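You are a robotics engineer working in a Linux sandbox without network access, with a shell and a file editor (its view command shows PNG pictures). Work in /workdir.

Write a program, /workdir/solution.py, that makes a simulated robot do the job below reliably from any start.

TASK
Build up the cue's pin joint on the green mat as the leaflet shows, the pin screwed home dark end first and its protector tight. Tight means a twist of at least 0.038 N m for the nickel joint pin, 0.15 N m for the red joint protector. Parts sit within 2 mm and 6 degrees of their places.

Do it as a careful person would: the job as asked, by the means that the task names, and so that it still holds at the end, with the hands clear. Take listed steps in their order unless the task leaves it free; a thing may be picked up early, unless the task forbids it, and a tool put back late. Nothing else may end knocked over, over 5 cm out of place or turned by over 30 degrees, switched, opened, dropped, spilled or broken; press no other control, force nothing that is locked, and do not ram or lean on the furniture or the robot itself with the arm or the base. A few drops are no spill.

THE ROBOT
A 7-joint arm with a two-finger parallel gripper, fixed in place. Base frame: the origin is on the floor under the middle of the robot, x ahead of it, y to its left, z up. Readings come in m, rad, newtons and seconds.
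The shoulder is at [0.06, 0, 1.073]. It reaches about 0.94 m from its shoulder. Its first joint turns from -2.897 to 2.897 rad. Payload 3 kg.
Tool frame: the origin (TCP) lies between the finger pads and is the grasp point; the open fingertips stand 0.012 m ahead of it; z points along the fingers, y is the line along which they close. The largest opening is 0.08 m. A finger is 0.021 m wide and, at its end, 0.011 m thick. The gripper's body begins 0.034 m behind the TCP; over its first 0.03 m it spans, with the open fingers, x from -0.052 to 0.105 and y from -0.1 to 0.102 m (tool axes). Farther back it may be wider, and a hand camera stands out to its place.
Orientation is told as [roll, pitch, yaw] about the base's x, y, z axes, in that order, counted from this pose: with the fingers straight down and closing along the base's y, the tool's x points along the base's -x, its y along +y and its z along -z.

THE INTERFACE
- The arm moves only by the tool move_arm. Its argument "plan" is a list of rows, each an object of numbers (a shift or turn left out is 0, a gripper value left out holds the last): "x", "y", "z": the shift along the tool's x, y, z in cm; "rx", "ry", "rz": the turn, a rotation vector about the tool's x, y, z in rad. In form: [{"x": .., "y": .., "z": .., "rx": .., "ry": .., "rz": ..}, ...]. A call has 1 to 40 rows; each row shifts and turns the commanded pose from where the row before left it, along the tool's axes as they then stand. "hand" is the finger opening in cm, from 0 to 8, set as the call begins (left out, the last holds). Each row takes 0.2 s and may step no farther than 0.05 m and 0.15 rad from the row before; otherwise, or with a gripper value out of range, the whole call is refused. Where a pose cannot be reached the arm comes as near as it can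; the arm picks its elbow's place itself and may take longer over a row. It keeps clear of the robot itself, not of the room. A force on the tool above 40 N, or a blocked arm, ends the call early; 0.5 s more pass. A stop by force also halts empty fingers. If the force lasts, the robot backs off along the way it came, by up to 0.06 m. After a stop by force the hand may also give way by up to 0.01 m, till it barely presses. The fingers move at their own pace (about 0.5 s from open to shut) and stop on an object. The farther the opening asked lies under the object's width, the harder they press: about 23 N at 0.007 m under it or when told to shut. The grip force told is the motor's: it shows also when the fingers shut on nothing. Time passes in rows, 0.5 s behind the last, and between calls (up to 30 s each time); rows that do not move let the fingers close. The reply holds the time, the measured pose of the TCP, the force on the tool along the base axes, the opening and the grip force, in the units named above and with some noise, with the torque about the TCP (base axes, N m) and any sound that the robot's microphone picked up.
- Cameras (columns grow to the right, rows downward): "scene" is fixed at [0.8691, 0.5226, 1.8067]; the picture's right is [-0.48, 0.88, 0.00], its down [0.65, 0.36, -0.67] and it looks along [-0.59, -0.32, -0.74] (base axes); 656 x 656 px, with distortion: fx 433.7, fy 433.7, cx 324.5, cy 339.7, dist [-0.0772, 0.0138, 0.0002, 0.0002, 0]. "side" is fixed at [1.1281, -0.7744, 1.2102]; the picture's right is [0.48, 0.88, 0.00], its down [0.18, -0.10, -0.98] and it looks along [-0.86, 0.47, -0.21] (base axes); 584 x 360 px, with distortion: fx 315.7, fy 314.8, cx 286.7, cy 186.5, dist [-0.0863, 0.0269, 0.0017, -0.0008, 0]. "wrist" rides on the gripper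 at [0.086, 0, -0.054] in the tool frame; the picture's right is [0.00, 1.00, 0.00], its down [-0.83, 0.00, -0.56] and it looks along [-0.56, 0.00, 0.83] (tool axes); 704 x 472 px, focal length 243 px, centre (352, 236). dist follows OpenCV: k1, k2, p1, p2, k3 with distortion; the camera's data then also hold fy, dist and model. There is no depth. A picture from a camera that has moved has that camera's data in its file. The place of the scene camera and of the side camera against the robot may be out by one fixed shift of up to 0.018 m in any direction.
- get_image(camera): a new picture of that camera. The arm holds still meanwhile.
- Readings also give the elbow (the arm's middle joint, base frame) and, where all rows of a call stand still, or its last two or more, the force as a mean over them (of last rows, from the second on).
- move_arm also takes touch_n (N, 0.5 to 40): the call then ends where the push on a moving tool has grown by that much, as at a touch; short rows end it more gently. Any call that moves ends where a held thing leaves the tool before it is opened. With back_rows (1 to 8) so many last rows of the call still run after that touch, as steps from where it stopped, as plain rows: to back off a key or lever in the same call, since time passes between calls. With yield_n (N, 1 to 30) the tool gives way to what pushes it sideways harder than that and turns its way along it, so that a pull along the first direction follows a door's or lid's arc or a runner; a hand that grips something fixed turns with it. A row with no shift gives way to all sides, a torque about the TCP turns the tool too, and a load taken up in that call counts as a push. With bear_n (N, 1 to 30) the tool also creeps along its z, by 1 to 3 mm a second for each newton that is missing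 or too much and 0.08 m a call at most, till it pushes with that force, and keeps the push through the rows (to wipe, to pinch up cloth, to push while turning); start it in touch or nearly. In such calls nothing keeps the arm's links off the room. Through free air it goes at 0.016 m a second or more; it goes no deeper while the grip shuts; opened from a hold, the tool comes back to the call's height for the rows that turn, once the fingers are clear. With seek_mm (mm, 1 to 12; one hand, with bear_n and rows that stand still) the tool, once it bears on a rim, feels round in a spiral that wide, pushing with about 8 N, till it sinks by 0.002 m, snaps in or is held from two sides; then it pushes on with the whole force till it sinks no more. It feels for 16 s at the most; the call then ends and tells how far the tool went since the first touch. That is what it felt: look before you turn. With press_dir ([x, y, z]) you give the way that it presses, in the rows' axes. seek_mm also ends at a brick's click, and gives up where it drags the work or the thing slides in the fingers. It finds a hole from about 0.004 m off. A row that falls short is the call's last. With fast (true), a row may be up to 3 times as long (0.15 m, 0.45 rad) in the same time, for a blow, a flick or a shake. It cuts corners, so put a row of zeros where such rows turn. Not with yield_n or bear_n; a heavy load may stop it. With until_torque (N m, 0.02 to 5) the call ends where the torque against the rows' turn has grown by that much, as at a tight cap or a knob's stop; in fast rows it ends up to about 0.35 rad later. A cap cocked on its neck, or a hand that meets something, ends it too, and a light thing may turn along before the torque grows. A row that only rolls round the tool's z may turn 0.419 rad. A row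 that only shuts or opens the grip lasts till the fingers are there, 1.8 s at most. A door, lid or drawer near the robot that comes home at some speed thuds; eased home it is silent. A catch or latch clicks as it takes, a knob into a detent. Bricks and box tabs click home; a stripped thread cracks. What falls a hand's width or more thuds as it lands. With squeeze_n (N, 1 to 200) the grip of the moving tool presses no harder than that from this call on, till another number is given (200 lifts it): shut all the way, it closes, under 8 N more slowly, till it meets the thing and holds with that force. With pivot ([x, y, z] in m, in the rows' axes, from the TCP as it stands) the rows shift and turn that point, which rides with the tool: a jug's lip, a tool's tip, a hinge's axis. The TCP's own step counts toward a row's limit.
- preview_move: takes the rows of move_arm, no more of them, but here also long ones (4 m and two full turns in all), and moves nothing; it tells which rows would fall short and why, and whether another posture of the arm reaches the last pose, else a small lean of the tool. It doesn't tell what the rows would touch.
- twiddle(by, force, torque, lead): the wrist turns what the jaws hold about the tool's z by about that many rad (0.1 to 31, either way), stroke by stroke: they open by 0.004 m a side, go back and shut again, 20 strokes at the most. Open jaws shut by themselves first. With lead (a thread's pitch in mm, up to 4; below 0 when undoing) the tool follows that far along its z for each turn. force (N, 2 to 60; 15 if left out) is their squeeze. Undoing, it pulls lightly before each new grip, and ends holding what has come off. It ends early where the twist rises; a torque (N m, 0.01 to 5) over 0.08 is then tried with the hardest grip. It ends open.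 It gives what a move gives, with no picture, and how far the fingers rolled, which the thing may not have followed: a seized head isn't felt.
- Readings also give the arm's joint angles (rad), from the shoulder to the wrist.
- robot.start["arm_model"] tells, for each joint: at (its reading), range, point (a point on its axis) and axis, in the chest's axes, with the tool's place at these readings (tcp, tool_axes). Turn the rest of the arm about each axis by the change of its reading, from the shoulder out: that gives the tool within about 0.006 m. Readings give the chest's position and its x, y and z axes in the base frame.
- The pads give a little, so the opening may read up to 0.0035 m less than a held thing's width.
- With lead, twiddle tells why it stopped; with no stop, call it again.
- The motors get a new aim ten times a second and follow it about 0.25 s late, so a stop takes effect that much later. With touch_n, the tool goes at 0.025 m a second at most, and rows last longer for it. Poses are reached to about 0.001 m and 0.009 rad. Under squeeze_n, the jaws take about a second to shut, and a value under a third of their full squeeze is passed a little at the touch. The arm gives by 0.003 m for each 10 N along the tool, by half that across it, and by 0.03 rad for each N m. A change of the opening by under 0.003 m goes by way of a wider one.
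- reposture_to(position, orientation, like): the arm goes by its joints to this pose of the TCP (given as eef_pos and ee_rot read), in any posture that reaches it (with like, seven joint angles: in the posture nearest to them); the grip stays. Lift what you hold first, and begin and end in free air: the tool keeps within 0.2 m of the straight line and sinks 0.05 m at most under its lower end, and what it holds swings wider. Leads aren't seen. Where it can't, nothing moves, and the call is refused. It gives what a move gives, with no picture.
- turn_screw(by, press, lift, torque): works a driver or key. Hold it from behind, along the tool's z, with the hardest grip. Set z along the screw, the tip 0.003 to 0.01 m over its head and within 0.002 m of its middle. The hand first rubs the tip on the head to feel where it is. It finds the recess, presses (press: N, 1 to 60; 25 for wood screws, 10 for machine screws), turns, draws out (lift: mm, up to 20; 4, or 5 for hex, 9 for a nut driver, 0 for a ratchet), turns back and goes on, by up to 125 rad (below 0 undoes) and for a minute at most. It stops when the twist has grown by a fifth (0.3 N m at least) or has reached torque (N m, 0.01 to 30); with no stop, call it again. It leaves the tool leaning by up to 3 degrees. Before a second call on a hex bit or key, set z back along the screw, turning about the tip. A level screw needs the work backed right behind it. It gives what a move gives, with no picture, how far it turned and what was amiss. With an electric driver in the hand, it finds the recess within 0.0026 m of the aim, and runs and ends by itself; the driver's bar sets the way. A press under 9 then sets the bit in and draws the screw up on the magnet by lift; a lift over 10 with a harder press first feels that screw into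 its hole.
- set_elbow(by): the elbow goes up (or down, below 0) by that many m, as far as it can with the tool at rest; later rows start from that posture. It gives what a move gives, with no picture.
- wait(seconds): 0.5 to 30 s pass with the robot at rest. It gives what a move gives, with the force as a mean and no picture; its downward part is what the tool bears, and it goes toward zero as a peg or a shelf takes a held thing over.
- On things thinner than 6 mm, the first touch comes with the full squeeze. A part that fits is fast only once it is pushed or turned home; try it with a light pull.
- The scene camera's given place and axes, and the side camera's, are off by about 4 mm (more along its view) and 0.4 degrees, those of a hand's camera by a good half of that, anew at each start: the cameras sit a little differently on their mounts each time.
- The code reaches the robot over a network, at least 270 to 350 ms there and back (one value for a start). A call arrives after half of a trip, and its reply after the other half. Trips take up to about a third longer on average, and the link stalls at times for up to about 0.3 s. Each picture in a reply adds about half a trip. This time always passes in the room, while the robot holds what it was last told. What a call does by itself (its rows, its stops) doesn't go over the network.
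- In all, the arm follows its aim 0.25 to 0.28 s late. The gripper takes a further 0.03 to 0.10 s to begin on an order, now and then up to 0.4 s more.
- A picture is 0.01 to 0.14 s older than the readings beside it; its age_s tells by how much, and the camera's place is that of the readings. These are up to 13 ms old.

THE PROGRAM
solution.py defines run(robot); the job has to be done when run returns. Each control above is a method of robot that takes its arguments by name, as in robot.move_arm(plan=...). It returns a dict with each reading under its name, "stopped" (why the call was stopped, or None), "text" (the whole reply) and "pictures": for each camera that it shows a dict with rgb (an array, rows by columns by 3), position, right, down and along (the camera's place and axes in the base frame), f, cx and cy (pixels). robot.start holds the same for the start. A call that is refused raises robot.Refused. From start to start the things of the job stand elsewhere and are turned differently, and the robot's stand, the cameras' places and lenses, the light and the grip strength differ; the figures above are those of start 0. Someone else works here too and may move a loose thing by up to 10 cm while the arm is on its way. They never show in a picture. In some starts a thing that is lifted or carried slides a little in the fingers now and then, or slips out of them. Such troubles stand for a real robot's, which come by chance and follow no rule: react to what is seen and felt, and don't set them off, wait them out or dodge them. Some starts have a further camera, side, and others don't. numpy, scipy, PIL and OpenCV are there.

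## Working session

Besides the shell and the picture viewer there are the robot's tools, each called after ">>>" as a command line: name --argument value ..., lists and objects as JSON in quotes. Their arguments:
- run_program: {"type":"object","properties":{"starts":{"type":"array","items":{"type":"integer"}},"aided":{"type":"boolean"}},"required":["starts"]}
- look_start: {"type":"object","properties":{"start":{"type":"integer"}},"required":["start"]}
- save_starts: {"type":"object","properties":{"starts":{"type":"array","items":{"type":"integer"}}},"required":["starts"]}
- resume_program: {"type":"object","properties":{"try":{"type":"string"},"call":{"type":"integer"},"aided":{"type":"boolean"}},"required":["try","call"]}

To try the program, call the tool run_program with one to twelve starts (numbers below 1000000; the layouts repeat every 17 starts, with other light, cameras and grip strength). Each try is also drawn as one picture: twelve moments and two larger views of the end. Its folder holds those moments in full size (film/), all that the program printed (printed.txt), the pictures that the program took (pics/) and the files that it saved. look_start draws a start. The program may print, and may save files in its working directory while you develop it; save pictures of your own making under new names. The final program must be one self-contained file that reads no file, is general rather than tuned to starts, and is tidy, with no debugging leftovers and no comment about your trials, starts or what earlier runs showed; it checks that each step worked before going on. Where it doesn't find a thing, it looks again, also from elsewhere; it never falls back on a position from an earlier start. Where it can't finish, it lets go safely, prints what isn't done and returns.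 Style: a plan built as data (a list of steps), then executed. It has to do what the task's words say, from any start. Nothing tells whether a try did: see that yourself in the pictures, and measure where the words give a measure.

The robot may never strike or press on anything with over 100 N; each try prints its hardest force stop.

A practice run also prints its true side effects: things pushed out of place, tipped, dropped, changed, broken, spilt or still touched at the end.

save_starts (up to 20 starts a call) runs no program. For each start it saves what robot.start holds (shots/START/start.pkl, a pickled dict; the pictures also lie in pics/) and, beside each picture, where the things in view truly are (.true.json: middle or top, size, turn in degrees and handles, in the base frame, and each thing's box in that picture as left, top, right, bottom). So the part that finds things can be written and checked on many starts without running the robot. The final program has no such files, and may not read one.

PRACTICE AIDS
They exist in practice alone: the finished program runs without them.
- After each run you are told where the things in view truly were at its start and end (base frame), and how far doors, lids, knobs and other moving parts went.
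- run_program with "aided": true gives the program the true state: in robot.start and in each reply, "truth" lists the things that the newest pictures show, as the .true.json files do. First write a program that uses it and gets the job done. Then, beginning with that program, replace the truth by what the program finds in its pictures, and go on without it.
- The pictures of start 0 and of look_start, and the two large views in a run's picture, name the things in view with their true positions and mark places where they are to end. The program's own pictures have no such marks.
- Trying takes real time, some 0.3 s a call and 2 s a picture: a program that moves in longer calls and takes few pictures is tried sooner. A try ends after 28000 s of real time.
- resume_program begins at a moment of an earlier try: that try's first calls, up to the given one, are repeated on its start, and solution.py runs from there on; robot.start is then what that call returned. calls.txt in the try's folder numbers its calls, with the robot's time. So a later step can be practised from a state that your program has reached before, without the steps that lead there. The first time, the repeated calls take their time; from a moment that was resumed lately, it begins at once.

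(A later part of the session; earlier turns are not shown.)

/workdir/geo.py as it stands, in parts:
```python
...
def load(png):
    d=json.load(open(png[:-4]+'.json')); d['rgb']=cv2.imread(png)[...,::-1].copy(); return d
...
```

>>> run_program --starts '[509,510,511,512,513,514,515,516]'

```text
start 509: the program ran to its end; ended at 918 s after 268 calls; force stops 0; side effects: none; picture: runs/051_start509/film.png
truly, at the start (base frame, m): black joint ring middle [0.732, -0.019, 0.742], turned 119.0 degrees; purple stitch ring middle [0.62, 0.296, 0.743], turned -95.0 degrees; brass joint ring middle [0.517, 0.155, 0.742], turned -60.0 degrees; cream joint collar middle [0.808, 0.086, 0.748], turned -28.0 degrees; nickel joint pin middle [0.638, 0.095, 0.788], turned -45.0 degrees; red joint protector middle [0.644, 0.35, 0.764], turned 100.0 degrees; joint parts board middle [0.581, 0.152, 0.755], turned -45.0 degrees; blue chalk box middle [0.472, 0.345, 0.751], turned -37.0 degrees
truly, at the end (base frame, m): purple stitch ring middle [0.738, 0.257, 0.799], turned -94.0 degrees; brass joint ring middle [0.738, 0.257, 0.804], turned -59.0 degrees; cream joint collar middle [0.738, 0.257, 0.814], turned 9.0 degrees; red joint protector middle [0.738, 0.257, 0.847], turned 100.0 degrees; joint parts board middle [0.581, 0.153, 0.755], turned -45.0 degrees; cream butt cap middle [0.95, 0.016, 0.872], turned -45.0 degrees; blue chalk box middle [0.472, 0.345, 0.751], turned -37.0 degrees; pin joint leaflet middle [0.823, 0.444, 0.873], turned -48.0 degrees; cracked sleeve middle [0.95, 0.016, 0.818], turned -45.0 degrees; green tip tin middle [0.54, 0.412, 0.748], turned -51.0 degrees; white mailer right inner wall middle [0.416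, 0.433, 0.741], turned to 0.0 degrees (shut 90.0, open 0.0)
truly, parts that move: white mailer right inner wall turns from 90 (shut) to 0 (open) degrees: 0 at the start, 0 to 0 on the way, 0 at the end; white mailer right outer wall turns from 90 (shut) to 0 (open) degrees: -0 at the start, -0 to -0 on the way, -0 at the end; white mailer right front ear turns from 90 (shut) to 0 (open) degrees: -0 at the start, -0 to -0 on the way, -0 at the end; white mailer right back ear turns from 90 (shut) to 0 (open) degrees: 0 at the start, 0 to 0 on the way, 0 at the end; white mailer right lid wing turns from 90 (shut) to 0 (open) degrees: 0 at the start, 0 to 0 on the way, 0 at the end; white mailer right wall top turns from 90 (shut) to 0 (open) degrees: 0 at the start, 0 to 0 on the way, 0 at the end; white mailer back wall turns from 90 (shut) to 0 (open) degrees: -0 at the start, -0 to -0 on the way, -0 at the end; white mailer front wall turns from 90 (shut) to 0 (open) degrees: 0 at the start, 0 to 0 on the way, 0 at the end
The pin joint is built.

start 510: the program ran to its end; ended at 1050 s after 306 calls; force stops 1, the hardest at 40 N; side effects: none; picture: runs/051_start510/film.png
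truly, at the start (base frame, m): black joint ring middle [0.177, 0.398, 0.742], turned -114.0 degrees; purple stitch ring middle [0.395, 0.512, 0.743], turned 178.0 degrees; brass joint ring middle [0.119, 0.538, 0.742], turned 170.0 degrees; cream joint collar middle [0.259, 0.496, 0.753], turned 34.0 degrees; nickel joint pin middle [0.371, 0.453, 0.788], turned 0.0 degrees; red joint protector middle [0.39, 0.389, 0.751], turned -180.0 degrees; joint parts board middle [0.29, 0.453, 0.755], turned 0.0 degrees; screw-in bumper middle [0.61, 0.583, 0.875], turned 0.0 degrees; cream butt cap middle [0.61, 0.583, 0.872], turned 0.0 degrees; red trim ring middle [0.61, 0.583, 0.858], turned 0.0 degrees; black stitch ring middle [0.61, 0.583, 0.853], turned 0.0 degrees; cracked sleeve middle [0.61, 0.583, 0.818], turned 0.0 degrees; blue chalk box middle [0.04, 0.478, 0.751], turned 8.0 degrees
truly, at the end (base frame, m): black joint ring middle [0.29, 0.603, 0.794], turned -114.0 degrees; purple stitch ring middle [0.29, 0.603, 0.799], turned 178.0 degrees; brass joint ring middle [0.29, 0.603, 0.804], turned -151.0 degrees; cream joint collar middle [0.29, 0.603, 0.814], turned 39.0 degrees; red joint protector middle [0.29, 0.603, 0.847], turned -131.0 degrees; joint parts board middle [0.291, 0.453, 0.755], turned 0.0 degrees; screw-in bumper middle [0.61, 0.583, 0.875], turned 0.0 degrees; cream butt cap middle [0.61, 0.583, 0.872], turned 0.0 degrees; red trim ring middle [0.61, 0.583, 0.858], turned 0.0 degrees; black stitch ring middle [0.61, 0.583, 0.853], turned 0.0 degrees; blue chalk box middle [0.04, 0.478, 0.751], turned 8.0 degrees; cracked sleeve middle [0.61, 0.583, 0.818], turned 0.0 degrees; green tip tin middle [0.04, 0.573, 0.748], turned -6.0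 degrees; pin joint leaflet middle [0.246, 0.857, 0.873], turned 7.0 degrees; white mailer right inner wall middle [-0.062, 0.5, 0.741], turned to 0.0 degrees (shut 90.0, open 0.0)
truly, parts that move: white mailer right inner wall turns from 90 (shut) to 0 (open) degrees: 0 at the start, 0 to 0 on the way, 0 at the end; white mailer right wall top turns from 90 (shut) to 0 (open) degrees: 0 at the start, 0 to 0 on the way, 0 at the end; white mailer right outer wall turns from 90 (shut) to 0 (open) degrees: -0 at the start, -0 to -0 on the way, -0 at the end; white mailer right front ear turns from 90 (shut) to 0 (open) degrees: -0 at the start, -0 to -0 on the way, -0 at the end; white mailer right back ear turns from 90 (shut) to 0 (open) degrees: 0 at the start, 0 to 0 on the way, 0 at the end; white mailer right lid wing turns from 90 (shut) to 0 (open) degrees: 0 at the start, 0 to 0 on the way, 0 at the end; white mailer front wall turns from 90 (shut) to 0 (open) degrees: 0 at the start, 0 to 0 on the way, 0 at the end
put on the brass joint ring: a move was stopped (stopped in row 9: the held thing left the tool; the commanded pose is now the measured one)
The pin joint is built.

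start 511: the program ran to its end; ended at 1090 s after 308 calls; force stops 0; side effects: none; picture: runs/051_start511/film.png
truly, at the start (base frame, m): black joint ring middle [0.566, 0.457, 0.742], turned 154.0 degrees; purple stitch ring middle [0.283, 0.503, 0.743], turned 176.0 degrees; brass joint ring middle [0.509, 0.461, 0.747], turned -161.0 degrees; cream joint collar middle [0.542, 0.393, 0.758], turned 104.0 degrees; nickel joint pin middle [0.502, 0.42, 0.788], turned -6.0 degrees; red joint protector middle [0.218, 0.466, 0.764], turned 60.0 degrees; blue chalk box middle [0.14, 0.478, 0.751], turned 8.0 degrees; green tip tin middle [0.14, 0.573, 0.748], turned -6.0 degrees; white mailer right inner wall middle [0.038, 0.5, 0.741], turned to 0.0 degrees (shut 90.0, open 0.0); white mailer right wall top middle [0.005, 0.5, 0.741], turned to 0.0 degrees (shut 90.0, open 0.0); white mailer right outer wall middle [-0.028, 0.5, 0.741], turned to -0.0 degrees (shut 90.0, open 0.0); white mailer right back ear middle [-0.038, 0.583, 0.741], turned to 0.0 degrees (shut 90.0, open 0.0); white mailer right front ear middle [-0.038, 0.417, 0.741], turned to -0.0 degrees (shut 90.0, open 0.0); white mailer right lid wing middle [-0.044, 0.669, 0.741], turned to 0.0 degrees (shut 90.0, open 0.0); pin joint leaflet middle [0.34, 0.818, 0.873], turned -5.0 degrees; white mailer middle [-0.145, 0.5, 0.741], turned 0.0 degrees
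truly, at the end (base frame, m): black joint ring middle [0.39, 0.603, 0.794], turned 161.0 degrees; purple stitch ring middle [0.39, 0.603, 0.799], turned -179.0 degrees; brass joint ring middle [0.39, 0.603, 0.804], turned 171.0 degrees; cream joint collar middle [0.39, 0.603, 0.814], turned 74.0 degrees; red joint protector middle [0.39, 0.603, 0.847], turned 42.0 degrees; joint parts board middle [0.421, 0.428, 0.755], turned -6.0 degrees; screw-in bumper middle [0.71, 0.583, 0.875], turned 0.0 degrees; cream butt cap middle [0.71, 0.583, 0.872], turned 0.0 degrees; blue chalk box middle [0.14, 0.478, 0.751], turned 8.0 degrees; green tip tin middle [0.14, 0.573, 0.748], turned -6.0 degrees; cracked sleeve middle [0.71, 0.583, 0.818], turned 0.0 degrees; pin joint leaflet middle [0.34, 0.818, 0.873], turned -5.0 degrees; white mailer right inner wall middle [0.038, 0.5, 0.741], turned to 0.0 degrees (shut 90.0, open 0.0)
truly, parts that move: white mailer right inner wall turns from 90 (shut) to 0 (open) degrees: 0 at the start, 0 to 0 on the way, 0 at the end; white mailer right wall top turns from 90 (shut) to 0 (open) degrees: 0 at the start, 0 to 0 on the way, 0 at the end; white mailer right outer wall turns from 90 (shut) to 0 (open) degrees: -0 at the start, -0 to -0 on the way, -0 at the end; white mailer right back ear turns from 90 (shut) to 0 (open) degrees: 0 at the start, 0 to 0 on the way, 0 at the end; white mailer right front ear turns from 90 (shut) to 0 (open) degrees: -0 at the start, -0 to -0 on the way, -0 at the end; white mailer right lid wing turns from 90 (shut) to 0 (open) degrees: 0 at the start, 0 to 0 on the way, 0 at the end; white mailer back wall turns from 90 (shut) to 0 (open) degrees: -0 at the start, -0 to -0 on the way, -0 at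 the end; white mailer front wall turns from 90 (shut) to 0 (open) degrees: 0 at the start, 0 to 0 on the way, 0 at the end
The pin joint is built.

start 512: the program ran to its end; ended at 883 s after 266 calls; force stops 0; side effects: none; picture: runs/051_start512/film.png
truly, at the start (base frame, m): black joint ring middle [0.41, 0.553, 0.742], turned 86.0 degrees; brass joint ring middle [0.314, 0.456, 0.742], turned -157.0 degrees; cream joint collar middle [0.505, 0.442, 0.748], turned -117.0 degrees; nickel joint pin middle [0.471, 0.503, 0.788], turned 0.0 degrees; red joint protector middle [0.303, 0.563, 0.764], turned 129.0 degrees; joint parts board middle [0.39, 0.503, 0.755], turned 0.0 degrees
truly, at the end (base frame, m): black joint ring middle [0.39, 0.653, 0.794], turned 49.0 degrees; purple stitch ring middle [0.39, 0.653, 0.799], turned 62.0 degrees; brass joint ring middle [0.39, 0.653, 0.804], turned -173.0 degrees; cream joint collar middle [0.39, 0.653, 0.814], turned -132.0 degrees; red joint protector middle [0.39, 0.653, 0.847], turned 121.0 degrees; joint parts board middle [0.39, 0.503, 0.755], turned 0.0 degrees; pin joint leaflet middle [0.317, 0.822, 0.873], turned -11.0 degrees; blue chalk box middle [0.14, 0.528, 0.751], turned 8.0 degrees; cracked sleeve middle [0.71, 0.633, 0.818], turned 0.0 degrees; green tip tin middle [0.14, 0.623, 0.748], turned -6.0 degrees; white mailer right inner wall middle [0.038, 0.55, 0.741], turned to 0.0 degrees (shut 90.0, open 0.0)
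truly, parts that move: white mailer right inner wall turns from 90 (shut) to 0 (open) degrees: 0 at the start, 0 to 0 on the way, 0 at the end; white mailer right wall top turns from 90 (shut) to 0 (open) degrees: 0 at the start, 0 to 0 on the way, 0 at the end; white mailer right outer wall turns from 90 (shut) to 0 (open) degrees: -0 at the start, -0 to -0 on the way, -0 at the end; white mailer right front ear turns from 90 (shut) to 0 (open) degrees: -0 at the start, -0 to -0 on the way, -0 at the end; white mailer right back ear turns from 90 (shut) to 0 (open) degrees: 0 at the start, 0 to 0 on the way, 0 at the end; white mailer right lid wing turns from 90 (shut) to 0 (open) degrees: 0 at the start, 0 to 0 on the way, 0 at the end; white mailer front wall turns from 90 (shut) to 0 (open) degrees: 0 at the start, 0 to 0 on the way, 0 at the end; white mailer back wall turns from 90 (shut) to 0 (open) degrees: -0 at the start, -0 to -0 on the way, -0 at the end
The pin joint is built.

start 513: the program ran to its end; ended at 930 s after 274 calls; force stops 0; side effects: none; picture: runs/051_start513/film.png
truly, at the start (base frame, m): black joint ring middle [0.173, 0.513, 0.747], turned -60.0 degrees; purple stitch ring middle [0.379, 0.429, 0.743], turned 115.0 degrees; brass joint ring middle [0.289, 0.49, 0.742], turned -162.0 degrees; cream joint collar middle [0.305, 0.505, 0.75], turned 169.0 degrees; nickel joint pin middle [0.415, 0.549, 0.788], turned -1.0 degrees; red joint protector middle [0.489, 0.573, 0.774], turned 178.0 degrees; blue chalk box middle [0.09, 0.528, 0.751], turned 8.0 degrees; green tip tin middle [0.09, 0.623, 0.748], turned -6.0 degrees; joint parts board middle [0.334, 0.551, 0.755], turned -1.0 degrees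; white mailer right inner wall middle [-0.012, 0.55, 0.741], turned to 0.0 degrees (shut 90.0, open 0.0); white mailer right outer wall middle [-0.078, 0.55, 0.741], turned to -0.0 degrees (shut 90.0, open 0.0); white mailer right front ear middle [-0.088, 0.467, 0.741], turned to -0.0 degrees (shut 90.0, open 0.0)
truly, at the end (base frame, m): black joint ring middle [0.34, 0.653, 0.794], turned -67.0 degrees; purple stitch ring middle [0.34, 0.653, 0.799], turned 136.0 degrees; brass joint ring middle [0.34, 0.653, 0.804], turned -125.0 degrees; cream joint collar middle [0.34, 0.653, 0.814], turned 175.0 degrees; red joint protector middle [0.34, 0.653, 0.847], turned -161.0 degrees; joint parts board middle [0.333, 0.551, 0.755], turned -2.0 degrees; screw-in bumper middle [0.66, 0.633, 0.875], turned 0.0 degrees; cream butt cap middle [0.66, 0.633, 0.872], turned 0.0 degrees; blue chalk box middle [0.09, 0.528, 0.751], turned 8.0 degrees; cracked sleeve middle [0.66, 0.633, 0.818], turned 0.0 degrees; green tip tin middle [0.09, 0.623, 0.748], turned -6.0 degrees; pin joint leaflet middle [0.278, 0.894, 0.873], turned -18.0 degrees; white mailer right inner wall middle [-0.012, 0.55, 0.741], turned to 0.0 degrees (shut 90.0, open 0.0)
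truly, parts that move: white mailer right inner wall turns from 90 (shut) to 0 (open) degrees: 0 at the start, 0 to 0 on the way, 0 at the end; white mailer right outer wall turns from 90 (shut) to 0 (open) degrees: -0 at the start, -0 to -0 on the way, -0 at the end; white mailer right front ear turns from 90 (shut) to 0 (open) degrees: -0 at the start, -0 to -0 on the way, -0 at the end; white mailer right back ear turns from 90 (shut) to 0 (open) degrees: 0 at the start, 0 to 0 on the way, 0 at the end; white mailer right lid wing turns from 90 (shut) to 0 (open) degrees: 0 at the start, 0 to 0 on the way, 0 at the end; white mailer right wall top turns from 90 (shut) to 0 (open) degrees: 0 at the start, 0 to 0 on the way, 0 at the end; white mailer front wall turns from 90 (shut) to 0 (open) degrees: 0 at the start, 0 to 0 on the way, 0 at the end; white mailer back wall turns from 90 (shut) to 0 (open) degrees: -0 at the start, -0 to -0 on the way, -0 at the end
The pin joint is built.

start 514: the program ran to its end; ended at 1012 s after 296 calls; force stops 0; side effects: none; picture: runs/051_start514/film.png
truly, at the start (base frame, m): cream joint collar middle [0.288, 0.564, 0.751], turned 2.0 degrees; nickel joint pin middle [0.329, 0.508, 0.788], turned -1.0 degrees; red joint protector middle [0.341, 0.393, 0.764], turned 137.0 degrees; screw-in bumper middle [0.51, 0.583, 0.875], turned 0.0 degrees; cream butt cap middle [0.51, 0.583, 0.872], turned 0.0 degrees; red trim ring middle [0.51, 0.583, 0.858], turned 0.0 degrees; black stitch ring middle [0.51, 0.583, 0.853], turned 0.0 degrees; sleeve middle [0.615, 0.458, 0.772], turned 0.0 degrees; cracked sleeve middle [0.51, 0.583, 0.818], turned 0.0 degrees
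truly, at the end (base frame, m): black joint ring middle [0.19, 0.603, 0.794], turned -120.0 degrees; purple stitch ring middle [0.19, 0.603, 0.799], turned 132.0 degrees; brass joint ring middle [0.19, 0.603, 0.804], turned -138.0 degrees; cream joint collar middle [0.19, 0.603, 0.814], turned 59.0 degrees; nickel joint pin middle [0.19, 0.603, 0.822], turned 6.0 degrees; red joint protector middle [0.19, 0.603, 0.847], turned 152.0 degrees; joint parts board middle [0.249, 0.512, 0.755], turned -2.0 degrees; screw-in bumper middle [0.51, 0.583, 0.875], turned 0.0 degrees; cream butt cap middle [0.51, 0.583, 0.872], turned 0.0 degrees; blue chalk box middle [-0.06, 0.478, 0.751], turned 8.0 degrees; cracked sleeve middle [0.51, 0.583, 0.818], turned 0.0 degrees; green tip tin middle [-0.06, 0.573, 0.748], turned -6.0 degrees; pin joint leaflet middle [0.12, 0.811, 0.873], turned 4.0 degrees; white mailer right inner wall middle [-0.162, 0.5, 0.741], turned to 0.0 degrees (shut 90.0, open 0.0)
truly, parts that move: white mailer right inner wall turns from 90 (shut) to 0 (open) degrees: 0 at the start, 0 to 0 on the way, 0 at the end; white mailer right wall top turns from 90 (shut) to 0 (open) degrees: 0 at the start, 0 to 0 on the way, 0 at the end; white mailer right outer wall turns from 90 (shut) to 0 (open) degrees: -0 at the start, -0 to -0 on the way, -0 at the end; white mailer right front ear turns from 90 (shut) to 0 (open) degrees: -0 at the start, -0 to -0 on the way, -0 at the end; white mailer right back ear turns from 90 (shut) to 0 (open) degrees: 0 at the start, 0 to 0 on the way, 0 at the end; white mailer right lid wing turns from 90 (shut) to 0 (open) degrees: 0 at the start, 0 to 0 on the way, 0 at the end; white mailer front wall turns from 90 (shut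) to 0 (open) degrees: 0 at the start, 0 to 0 on the way, 0 at the end; white mailer back wall turns from 90 (shut) to 0 (open) degrees: -0 at the start, -0 to -0 on the way, -0 at the end
The pin joint is built.

start 515: the program ran to its end; ended at 1230 s after 367 calls; force stops 0; side effects: none; picture: runs/051_start515/film.png
truly, at the start (base frame, m): black joint ring middle [0.202, 0.533, 0.742], turned 24.0 degrees; purple stitch ring middle [0.508, 0.553, 0.743], turned 41.0 degrees; brass joint ring middle [0.293, 0.448, 0.742], turned 118.0 degrees; cream joint collar middle [0.306, 0.584, 0.748], turned 36.0 degrees; nickel joint pin middle [0.458, 0.507, 0.788], turned -2.0 degrees; red joint protector middle [0.478, 0.71, 0.764], turned -87.0 degrees; white mailer right inner wall middle [0.038, 0.55, 0.741], turned to 0.0 degrees (shut 90.0, open 0.0); white mailer right wall top middle [0.005, 0.55, 0.741], turned to 0.0 degrees (shut 90.0, open 0.0); white mailer right front ear middle [-0.038, 0.467, 0.741], turned to -0.0 degrees (shut 90.0, open 0.0); white mailer right outer wall middle [-0.028, 0.55, 0.741], turned to -0.0 degrees (shut 90.0, open 0.0); blue chalk box middle [0.14, 0.528, 0.751], turned 8.0 degrees; white mailer right back ear middle [-0.038, 0.633, 0.741], turned to 0.0 degrees (shut 90.0, open 0.0); green tip tin middle [0.14, 0.623, 0.748], turned -6.0 degrees; white mailer front wall middle [-0.145, 0.466, 0.741], turned to 0.0 degrees (shut 90.0, open 0.0); white mailer middle [-0.145, 0.55, 0.741], turned 0.0 degrees; white mailer back wall middle [-0.145, 0.635, 0.741], turned to -0.0 degrees (shut 90.0, open 0.0)
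truly, at the end (base frame, m): black joint ring middle [0.39, 0.653, 0.794], turned -85.0 degrees; purple stitch ring middle [0.39, 0.653, 0.799], turned 40.0 degrees; cream joint collar middle [0.39, 0.653, 0.814], turned 29.0 degrees; nickel joint pin middle [0.39, 0.653, 0.822], turned 5.0 degrees; red joint protector middle [0.39, 0.653, 0.847], turned -86.0 degrees; joint parts board middle [0.377, 0.509, 0.755], turned -2.0 degrees; screw-in bumper middle [0.71, 0.633, 0.875], turned 0.0 degrees; cream butt cap middle [0.71, 0.633, 0.872], turned 0.0 degrees; blue chalk box middle [0.14, 0.528, 0.751], turned 8.0 degrees; cracked sleeve middle [0.71, 0.633, 0.818], turned 0.0 degrees; green tip tin middle [0.14, 0.623, 0.748], turned -6.0 degrees; white mailer right inner wall middle [0.038, 0.55, 0.741], turned to 0.0 degrees (shut 90.0, open 0.0)
truly, parts that move: white mailer right inner wall turns from 90 (shut) to 0 (open) degrees: 0 at the start, 0 to 0 on the way, 0 at the end; white mailer right wall top turns from 90 (shut) to 0 (open) degrees: 0 at the start, 0 to 0 on the way, 0 at the end; white mailer right front ear turns from 90 (shut) to 0 (open) degrees: -0 at the start, -0 to -0 on the way, -0 at the end; white mailer right outer wall turns from 90 (shut) to 0 (open) degrees: -0 at the start, -0 to -0 on the way, -0 at the end; white mailer right back ear turns from 90 (shut) to 0 (open) degrees: 0 at the start, 0 to 0 on the way, 0 at the end; white mailer front wall turns from 90 (shut) to 0 (open) degrees: 0 at the start, 0 to 0 on the way, 0 at the end; white mailer back wall turns from 90 (shut) to 0 (open) degrees: -0 at the start, -0 to -0 on the way, -0 at the end; white mailer right lid wing turns from 90 (shut) to 0 (open) degrees: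 0 at the start, 0 to 0 on the way, 0 at the end
put on the protector: a move was stopped (stopped in row 11: the held thing left the tool; the commanded pose is now the measured one)
put on the protector: a move was stopped (stopped in row 14: the held thing left the tool; the commanded pose is now the measured one)
The pin joint is built.

start 516: the program ran to its end; ended at 1041 s after 297 calls; force stops 0; side effects: none; picture: runs/051_start516/film.png
truly, at the start (base frame, m): black joint ring middle [0.602, 0.274, 0.742], turned -140.0 degrees; purple stitch ring middle [0.404, 0.284, 0.743], turned 5.0 degrees; brass joint ring middle [0.692, 0.084, 0.742], turned -113.0 degrees; cream joint collar middle [0.546, 0.347, 0.748], turned 79.0 degrees; nickel joint pin middle [0.59, 0.189, 0.788], turned -45.0 degrees; red joint protector middle [0.818, 0.235, 0.764], turned -116.0 degrees; joint parts board middle [0.532, 0.246, 0.755], turned -45.0 degrees
truly, at the end (base frame, m): black joint ring middle [0.667, 0.328, 0.794], turned -140.0 degrees; purple stitch ring middle [0.667, 0.328, 0.799], turned -9.0 degrees; brass joint ring middle [0.667, 0.327, 0.804], turned -8.0 degrees; cream joint collar middle [0.667, 0.327, 0.814], turned 70.0 degrees; red joint protector middle [0.667, 0.328, 0.847], turned -109.0 degrees; joint parts board middle [0.532, 0.245, 0.755], turned -45.0 degrees; screw-in bumper middle [0.879, 0.087, 0.875], turned -45.0 degrees; cream butt cap middle [0.879, 0.087, 0.872], turned -45.0 degrees; blue chalk box middle [0.402, 0.416, 0.751], turned -37.0 degrees; cracked sleeve middle [0.879, 0.087, 0.818], turned -45.0 degrees; green tip tin middle [0.469, 0.483, 0.748], turned -51.0 degrees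; pin joint leaflet middle [0.803, 0.537, 0.873], turned -33.0 degrees; white mailer right inner wall middle [0.345, 0.503, 0.741], turned to 0.0 degrees (shut 90.0, open 0.0)
truly, parts that move: white mailer right inner wall turns from 90 (shut) to 0 (open) degrees: 0 at the start, 0 to 0 on the way, 0 at the end; white mailer right wall top turns from 90 (shut) to 0 (open) degrees: 0 at the start, 0 to 0 on the way, 0 at the end; white mailer right outer wall turns from 90 (shut) to 0 (open) degrees: -0 at the start, -0 to -0 on the way, -0 at the end; white mailer right front ear turns from 90 (shut) to 0 (open) degrees: -0 at the start, -0 to -0 on the way, -0 at the end; white mailer right back ear turns from 90 (shut) to 0 (open) degrees: 0 at the start, 0 to 0 on the way, 0 at the end; white mailer right lid wing turns from 90 (shut) to 0 (open) degrees: 0 at the start, 0 to 0 on the way, 0 at the end; white mailer front wall turns from 90 (shut) to 0 (open) degrees: 0 at the start, 0 to 0 on the way, 0 at the end; white mailer back wall turns from 90 (shut) to 0 (open) degrees: -0 at the start, -0 to -0 on the way, -0 at the end
put on the brass joint ring: a move was stopped (stopped in row 11: the held thing left the tool; the commanded pose is now the measured one)
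The pin joint is built.
```

```bash
cd /workdir; cat > /tmp/m.py <<'E'
import glob,json,pickle,numpy as np,cv2
from PIL import Image
ST=pickle.load(open('/workdir/stations.pkl','rb'))
def crop(f,cue):
    p=json.load(open(f[:-4]+'.json')); im=np.array(Image.open(f).convert('RGB'))
    A=np.array([p['right'],p['down'],p['along']]); 
    def pr(x):
        l=A@(x-np.array(p['position'])); return l[:2]/l[2]*p['f']+[p['cx'],p['cy']]
    c=pr(cue+[0,0,0.085]); x,y=c.round().astype(int)
    im=np.pad(im,((200,200),(200,200),(0,0)))
    return cv2.resize(im[y+200-62:y+200+58,x+200-32:x+200+32],None,fx=2.2,fy=2.2,interpolation=cv2.INTER_CUBIC)
tiles=[]
for d in sorted(glob.glob('/workdir/runs/05[01]_start*')):
    n=int(d.split('start')[1]); cue=np.array(ST[n%17][0])
    calls=[l.split()[3] for l in open(d+'/calls.txt')]
    pics=sorted(glob.glob(d+'/pics/*_wrist.png'))[1:]
    first=calls.index('twiddle')
    k=calls[:first].count('get_image')+4
    assert len(pics)==calls.count('get_image'),(len(pics),calls.count('get_image'))
    t=np.vstack([crop(pics[k],cue),crop(pics[-2],cue)]).copy()
    cv2.putText(t,str(n),(2,16),0,0.55,(255,255,0),2); tiles.append(t)
tiles.append(0*tiles[0])
Image.fromarray(np.vstack([np.hstack(tiles[:9]),np.hstack(tiles[9:])])).save('/workdir/v/final_check.png')
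E
python /tmp/m.py; cat runs/05[01]_start*/printed.txt | sort | uniq -c | cut -c1-150; md5sum solution.py runs/05[01]_start*/solution.py | awk '{print $1}' | uniq -c
```

```text
     17 The pin joint is built.
      1 put on the black joint ring: the black joint ring is no longer where it was
      1 put on the brass joint ring: a move was stopped (stopped in row 11: the held thing left the tool; the commanded pose is now the measured one)
      1 put on the brass joint ring: a move was stopped (stopped in row 1: the held thing left the tool; the commanded pose is now the measured one)
      1 put on the brass joint ring: a move was stopped (stopped in row 9: the held thing left the tool; the commanded pose is now the measured one)
      1 put on the brass joint ring: the brass joint ring does not go on
      1 put on the protector: a move was stopped (stopped in row 11: the held thing left the tool; the commanded pose is now the measured one)
      1 put on the protector: a move was stopped (stopped in row 14: the held thing left the tool; the commanded pose is now the measured one)
      1 put on the purple stitch ring: a move was stopped (stopped in row 6: the held thing left the tool; the commanded pose is now the measured one)
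      1 put on the purple stitch ring: the fingers did not get the purple stitch ring
      1 put on the purple stitch ring: the purple stitch ring is no longer where it was
     18 a391fcd5843edba1bd7c8ae8ec760845
```

View /workdir/v/final_check.png

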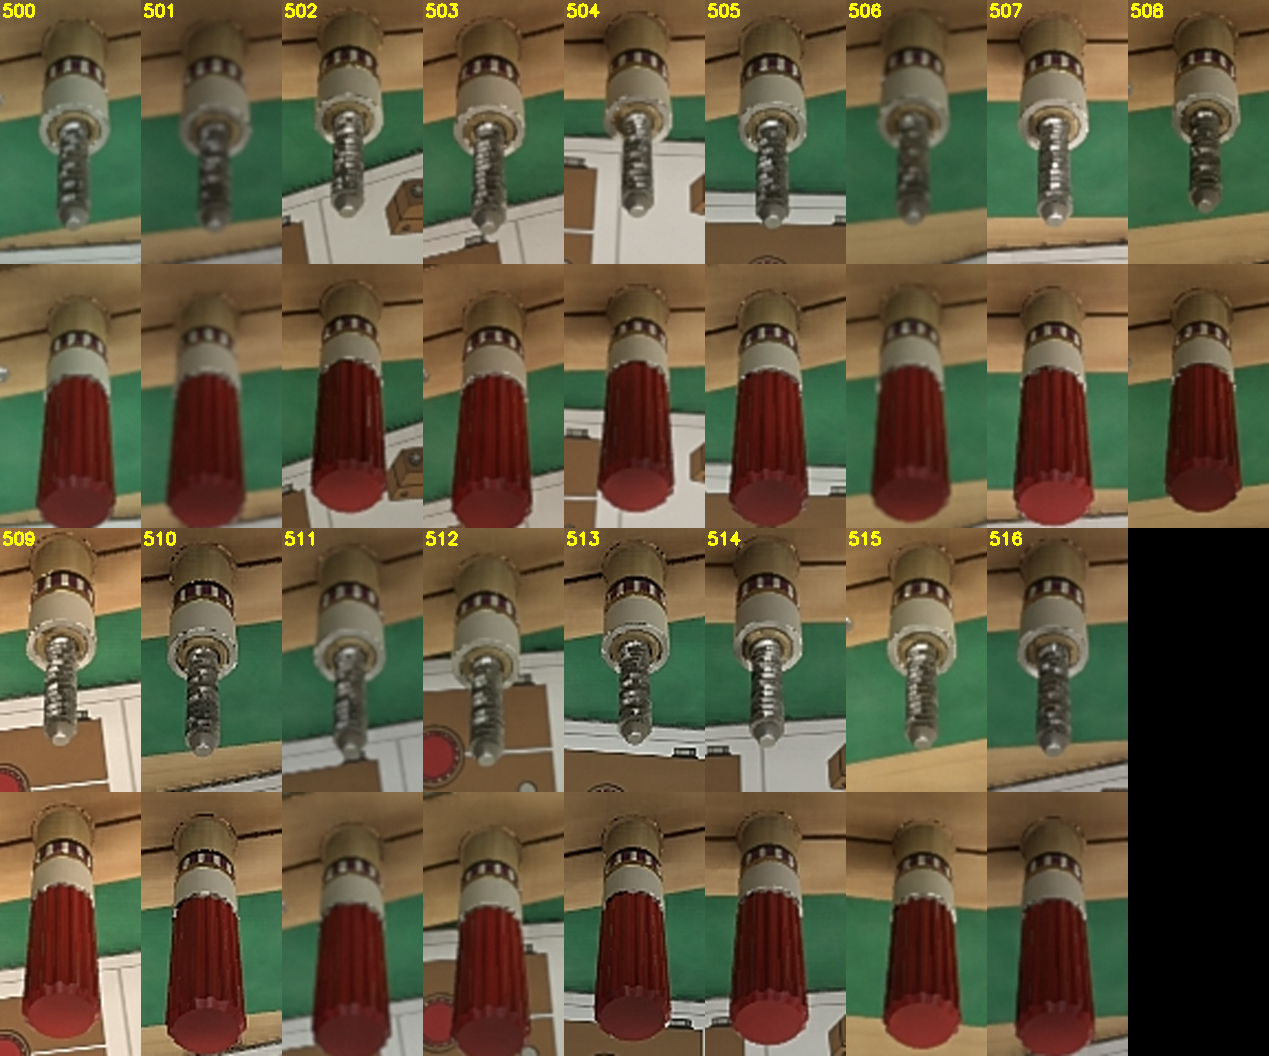

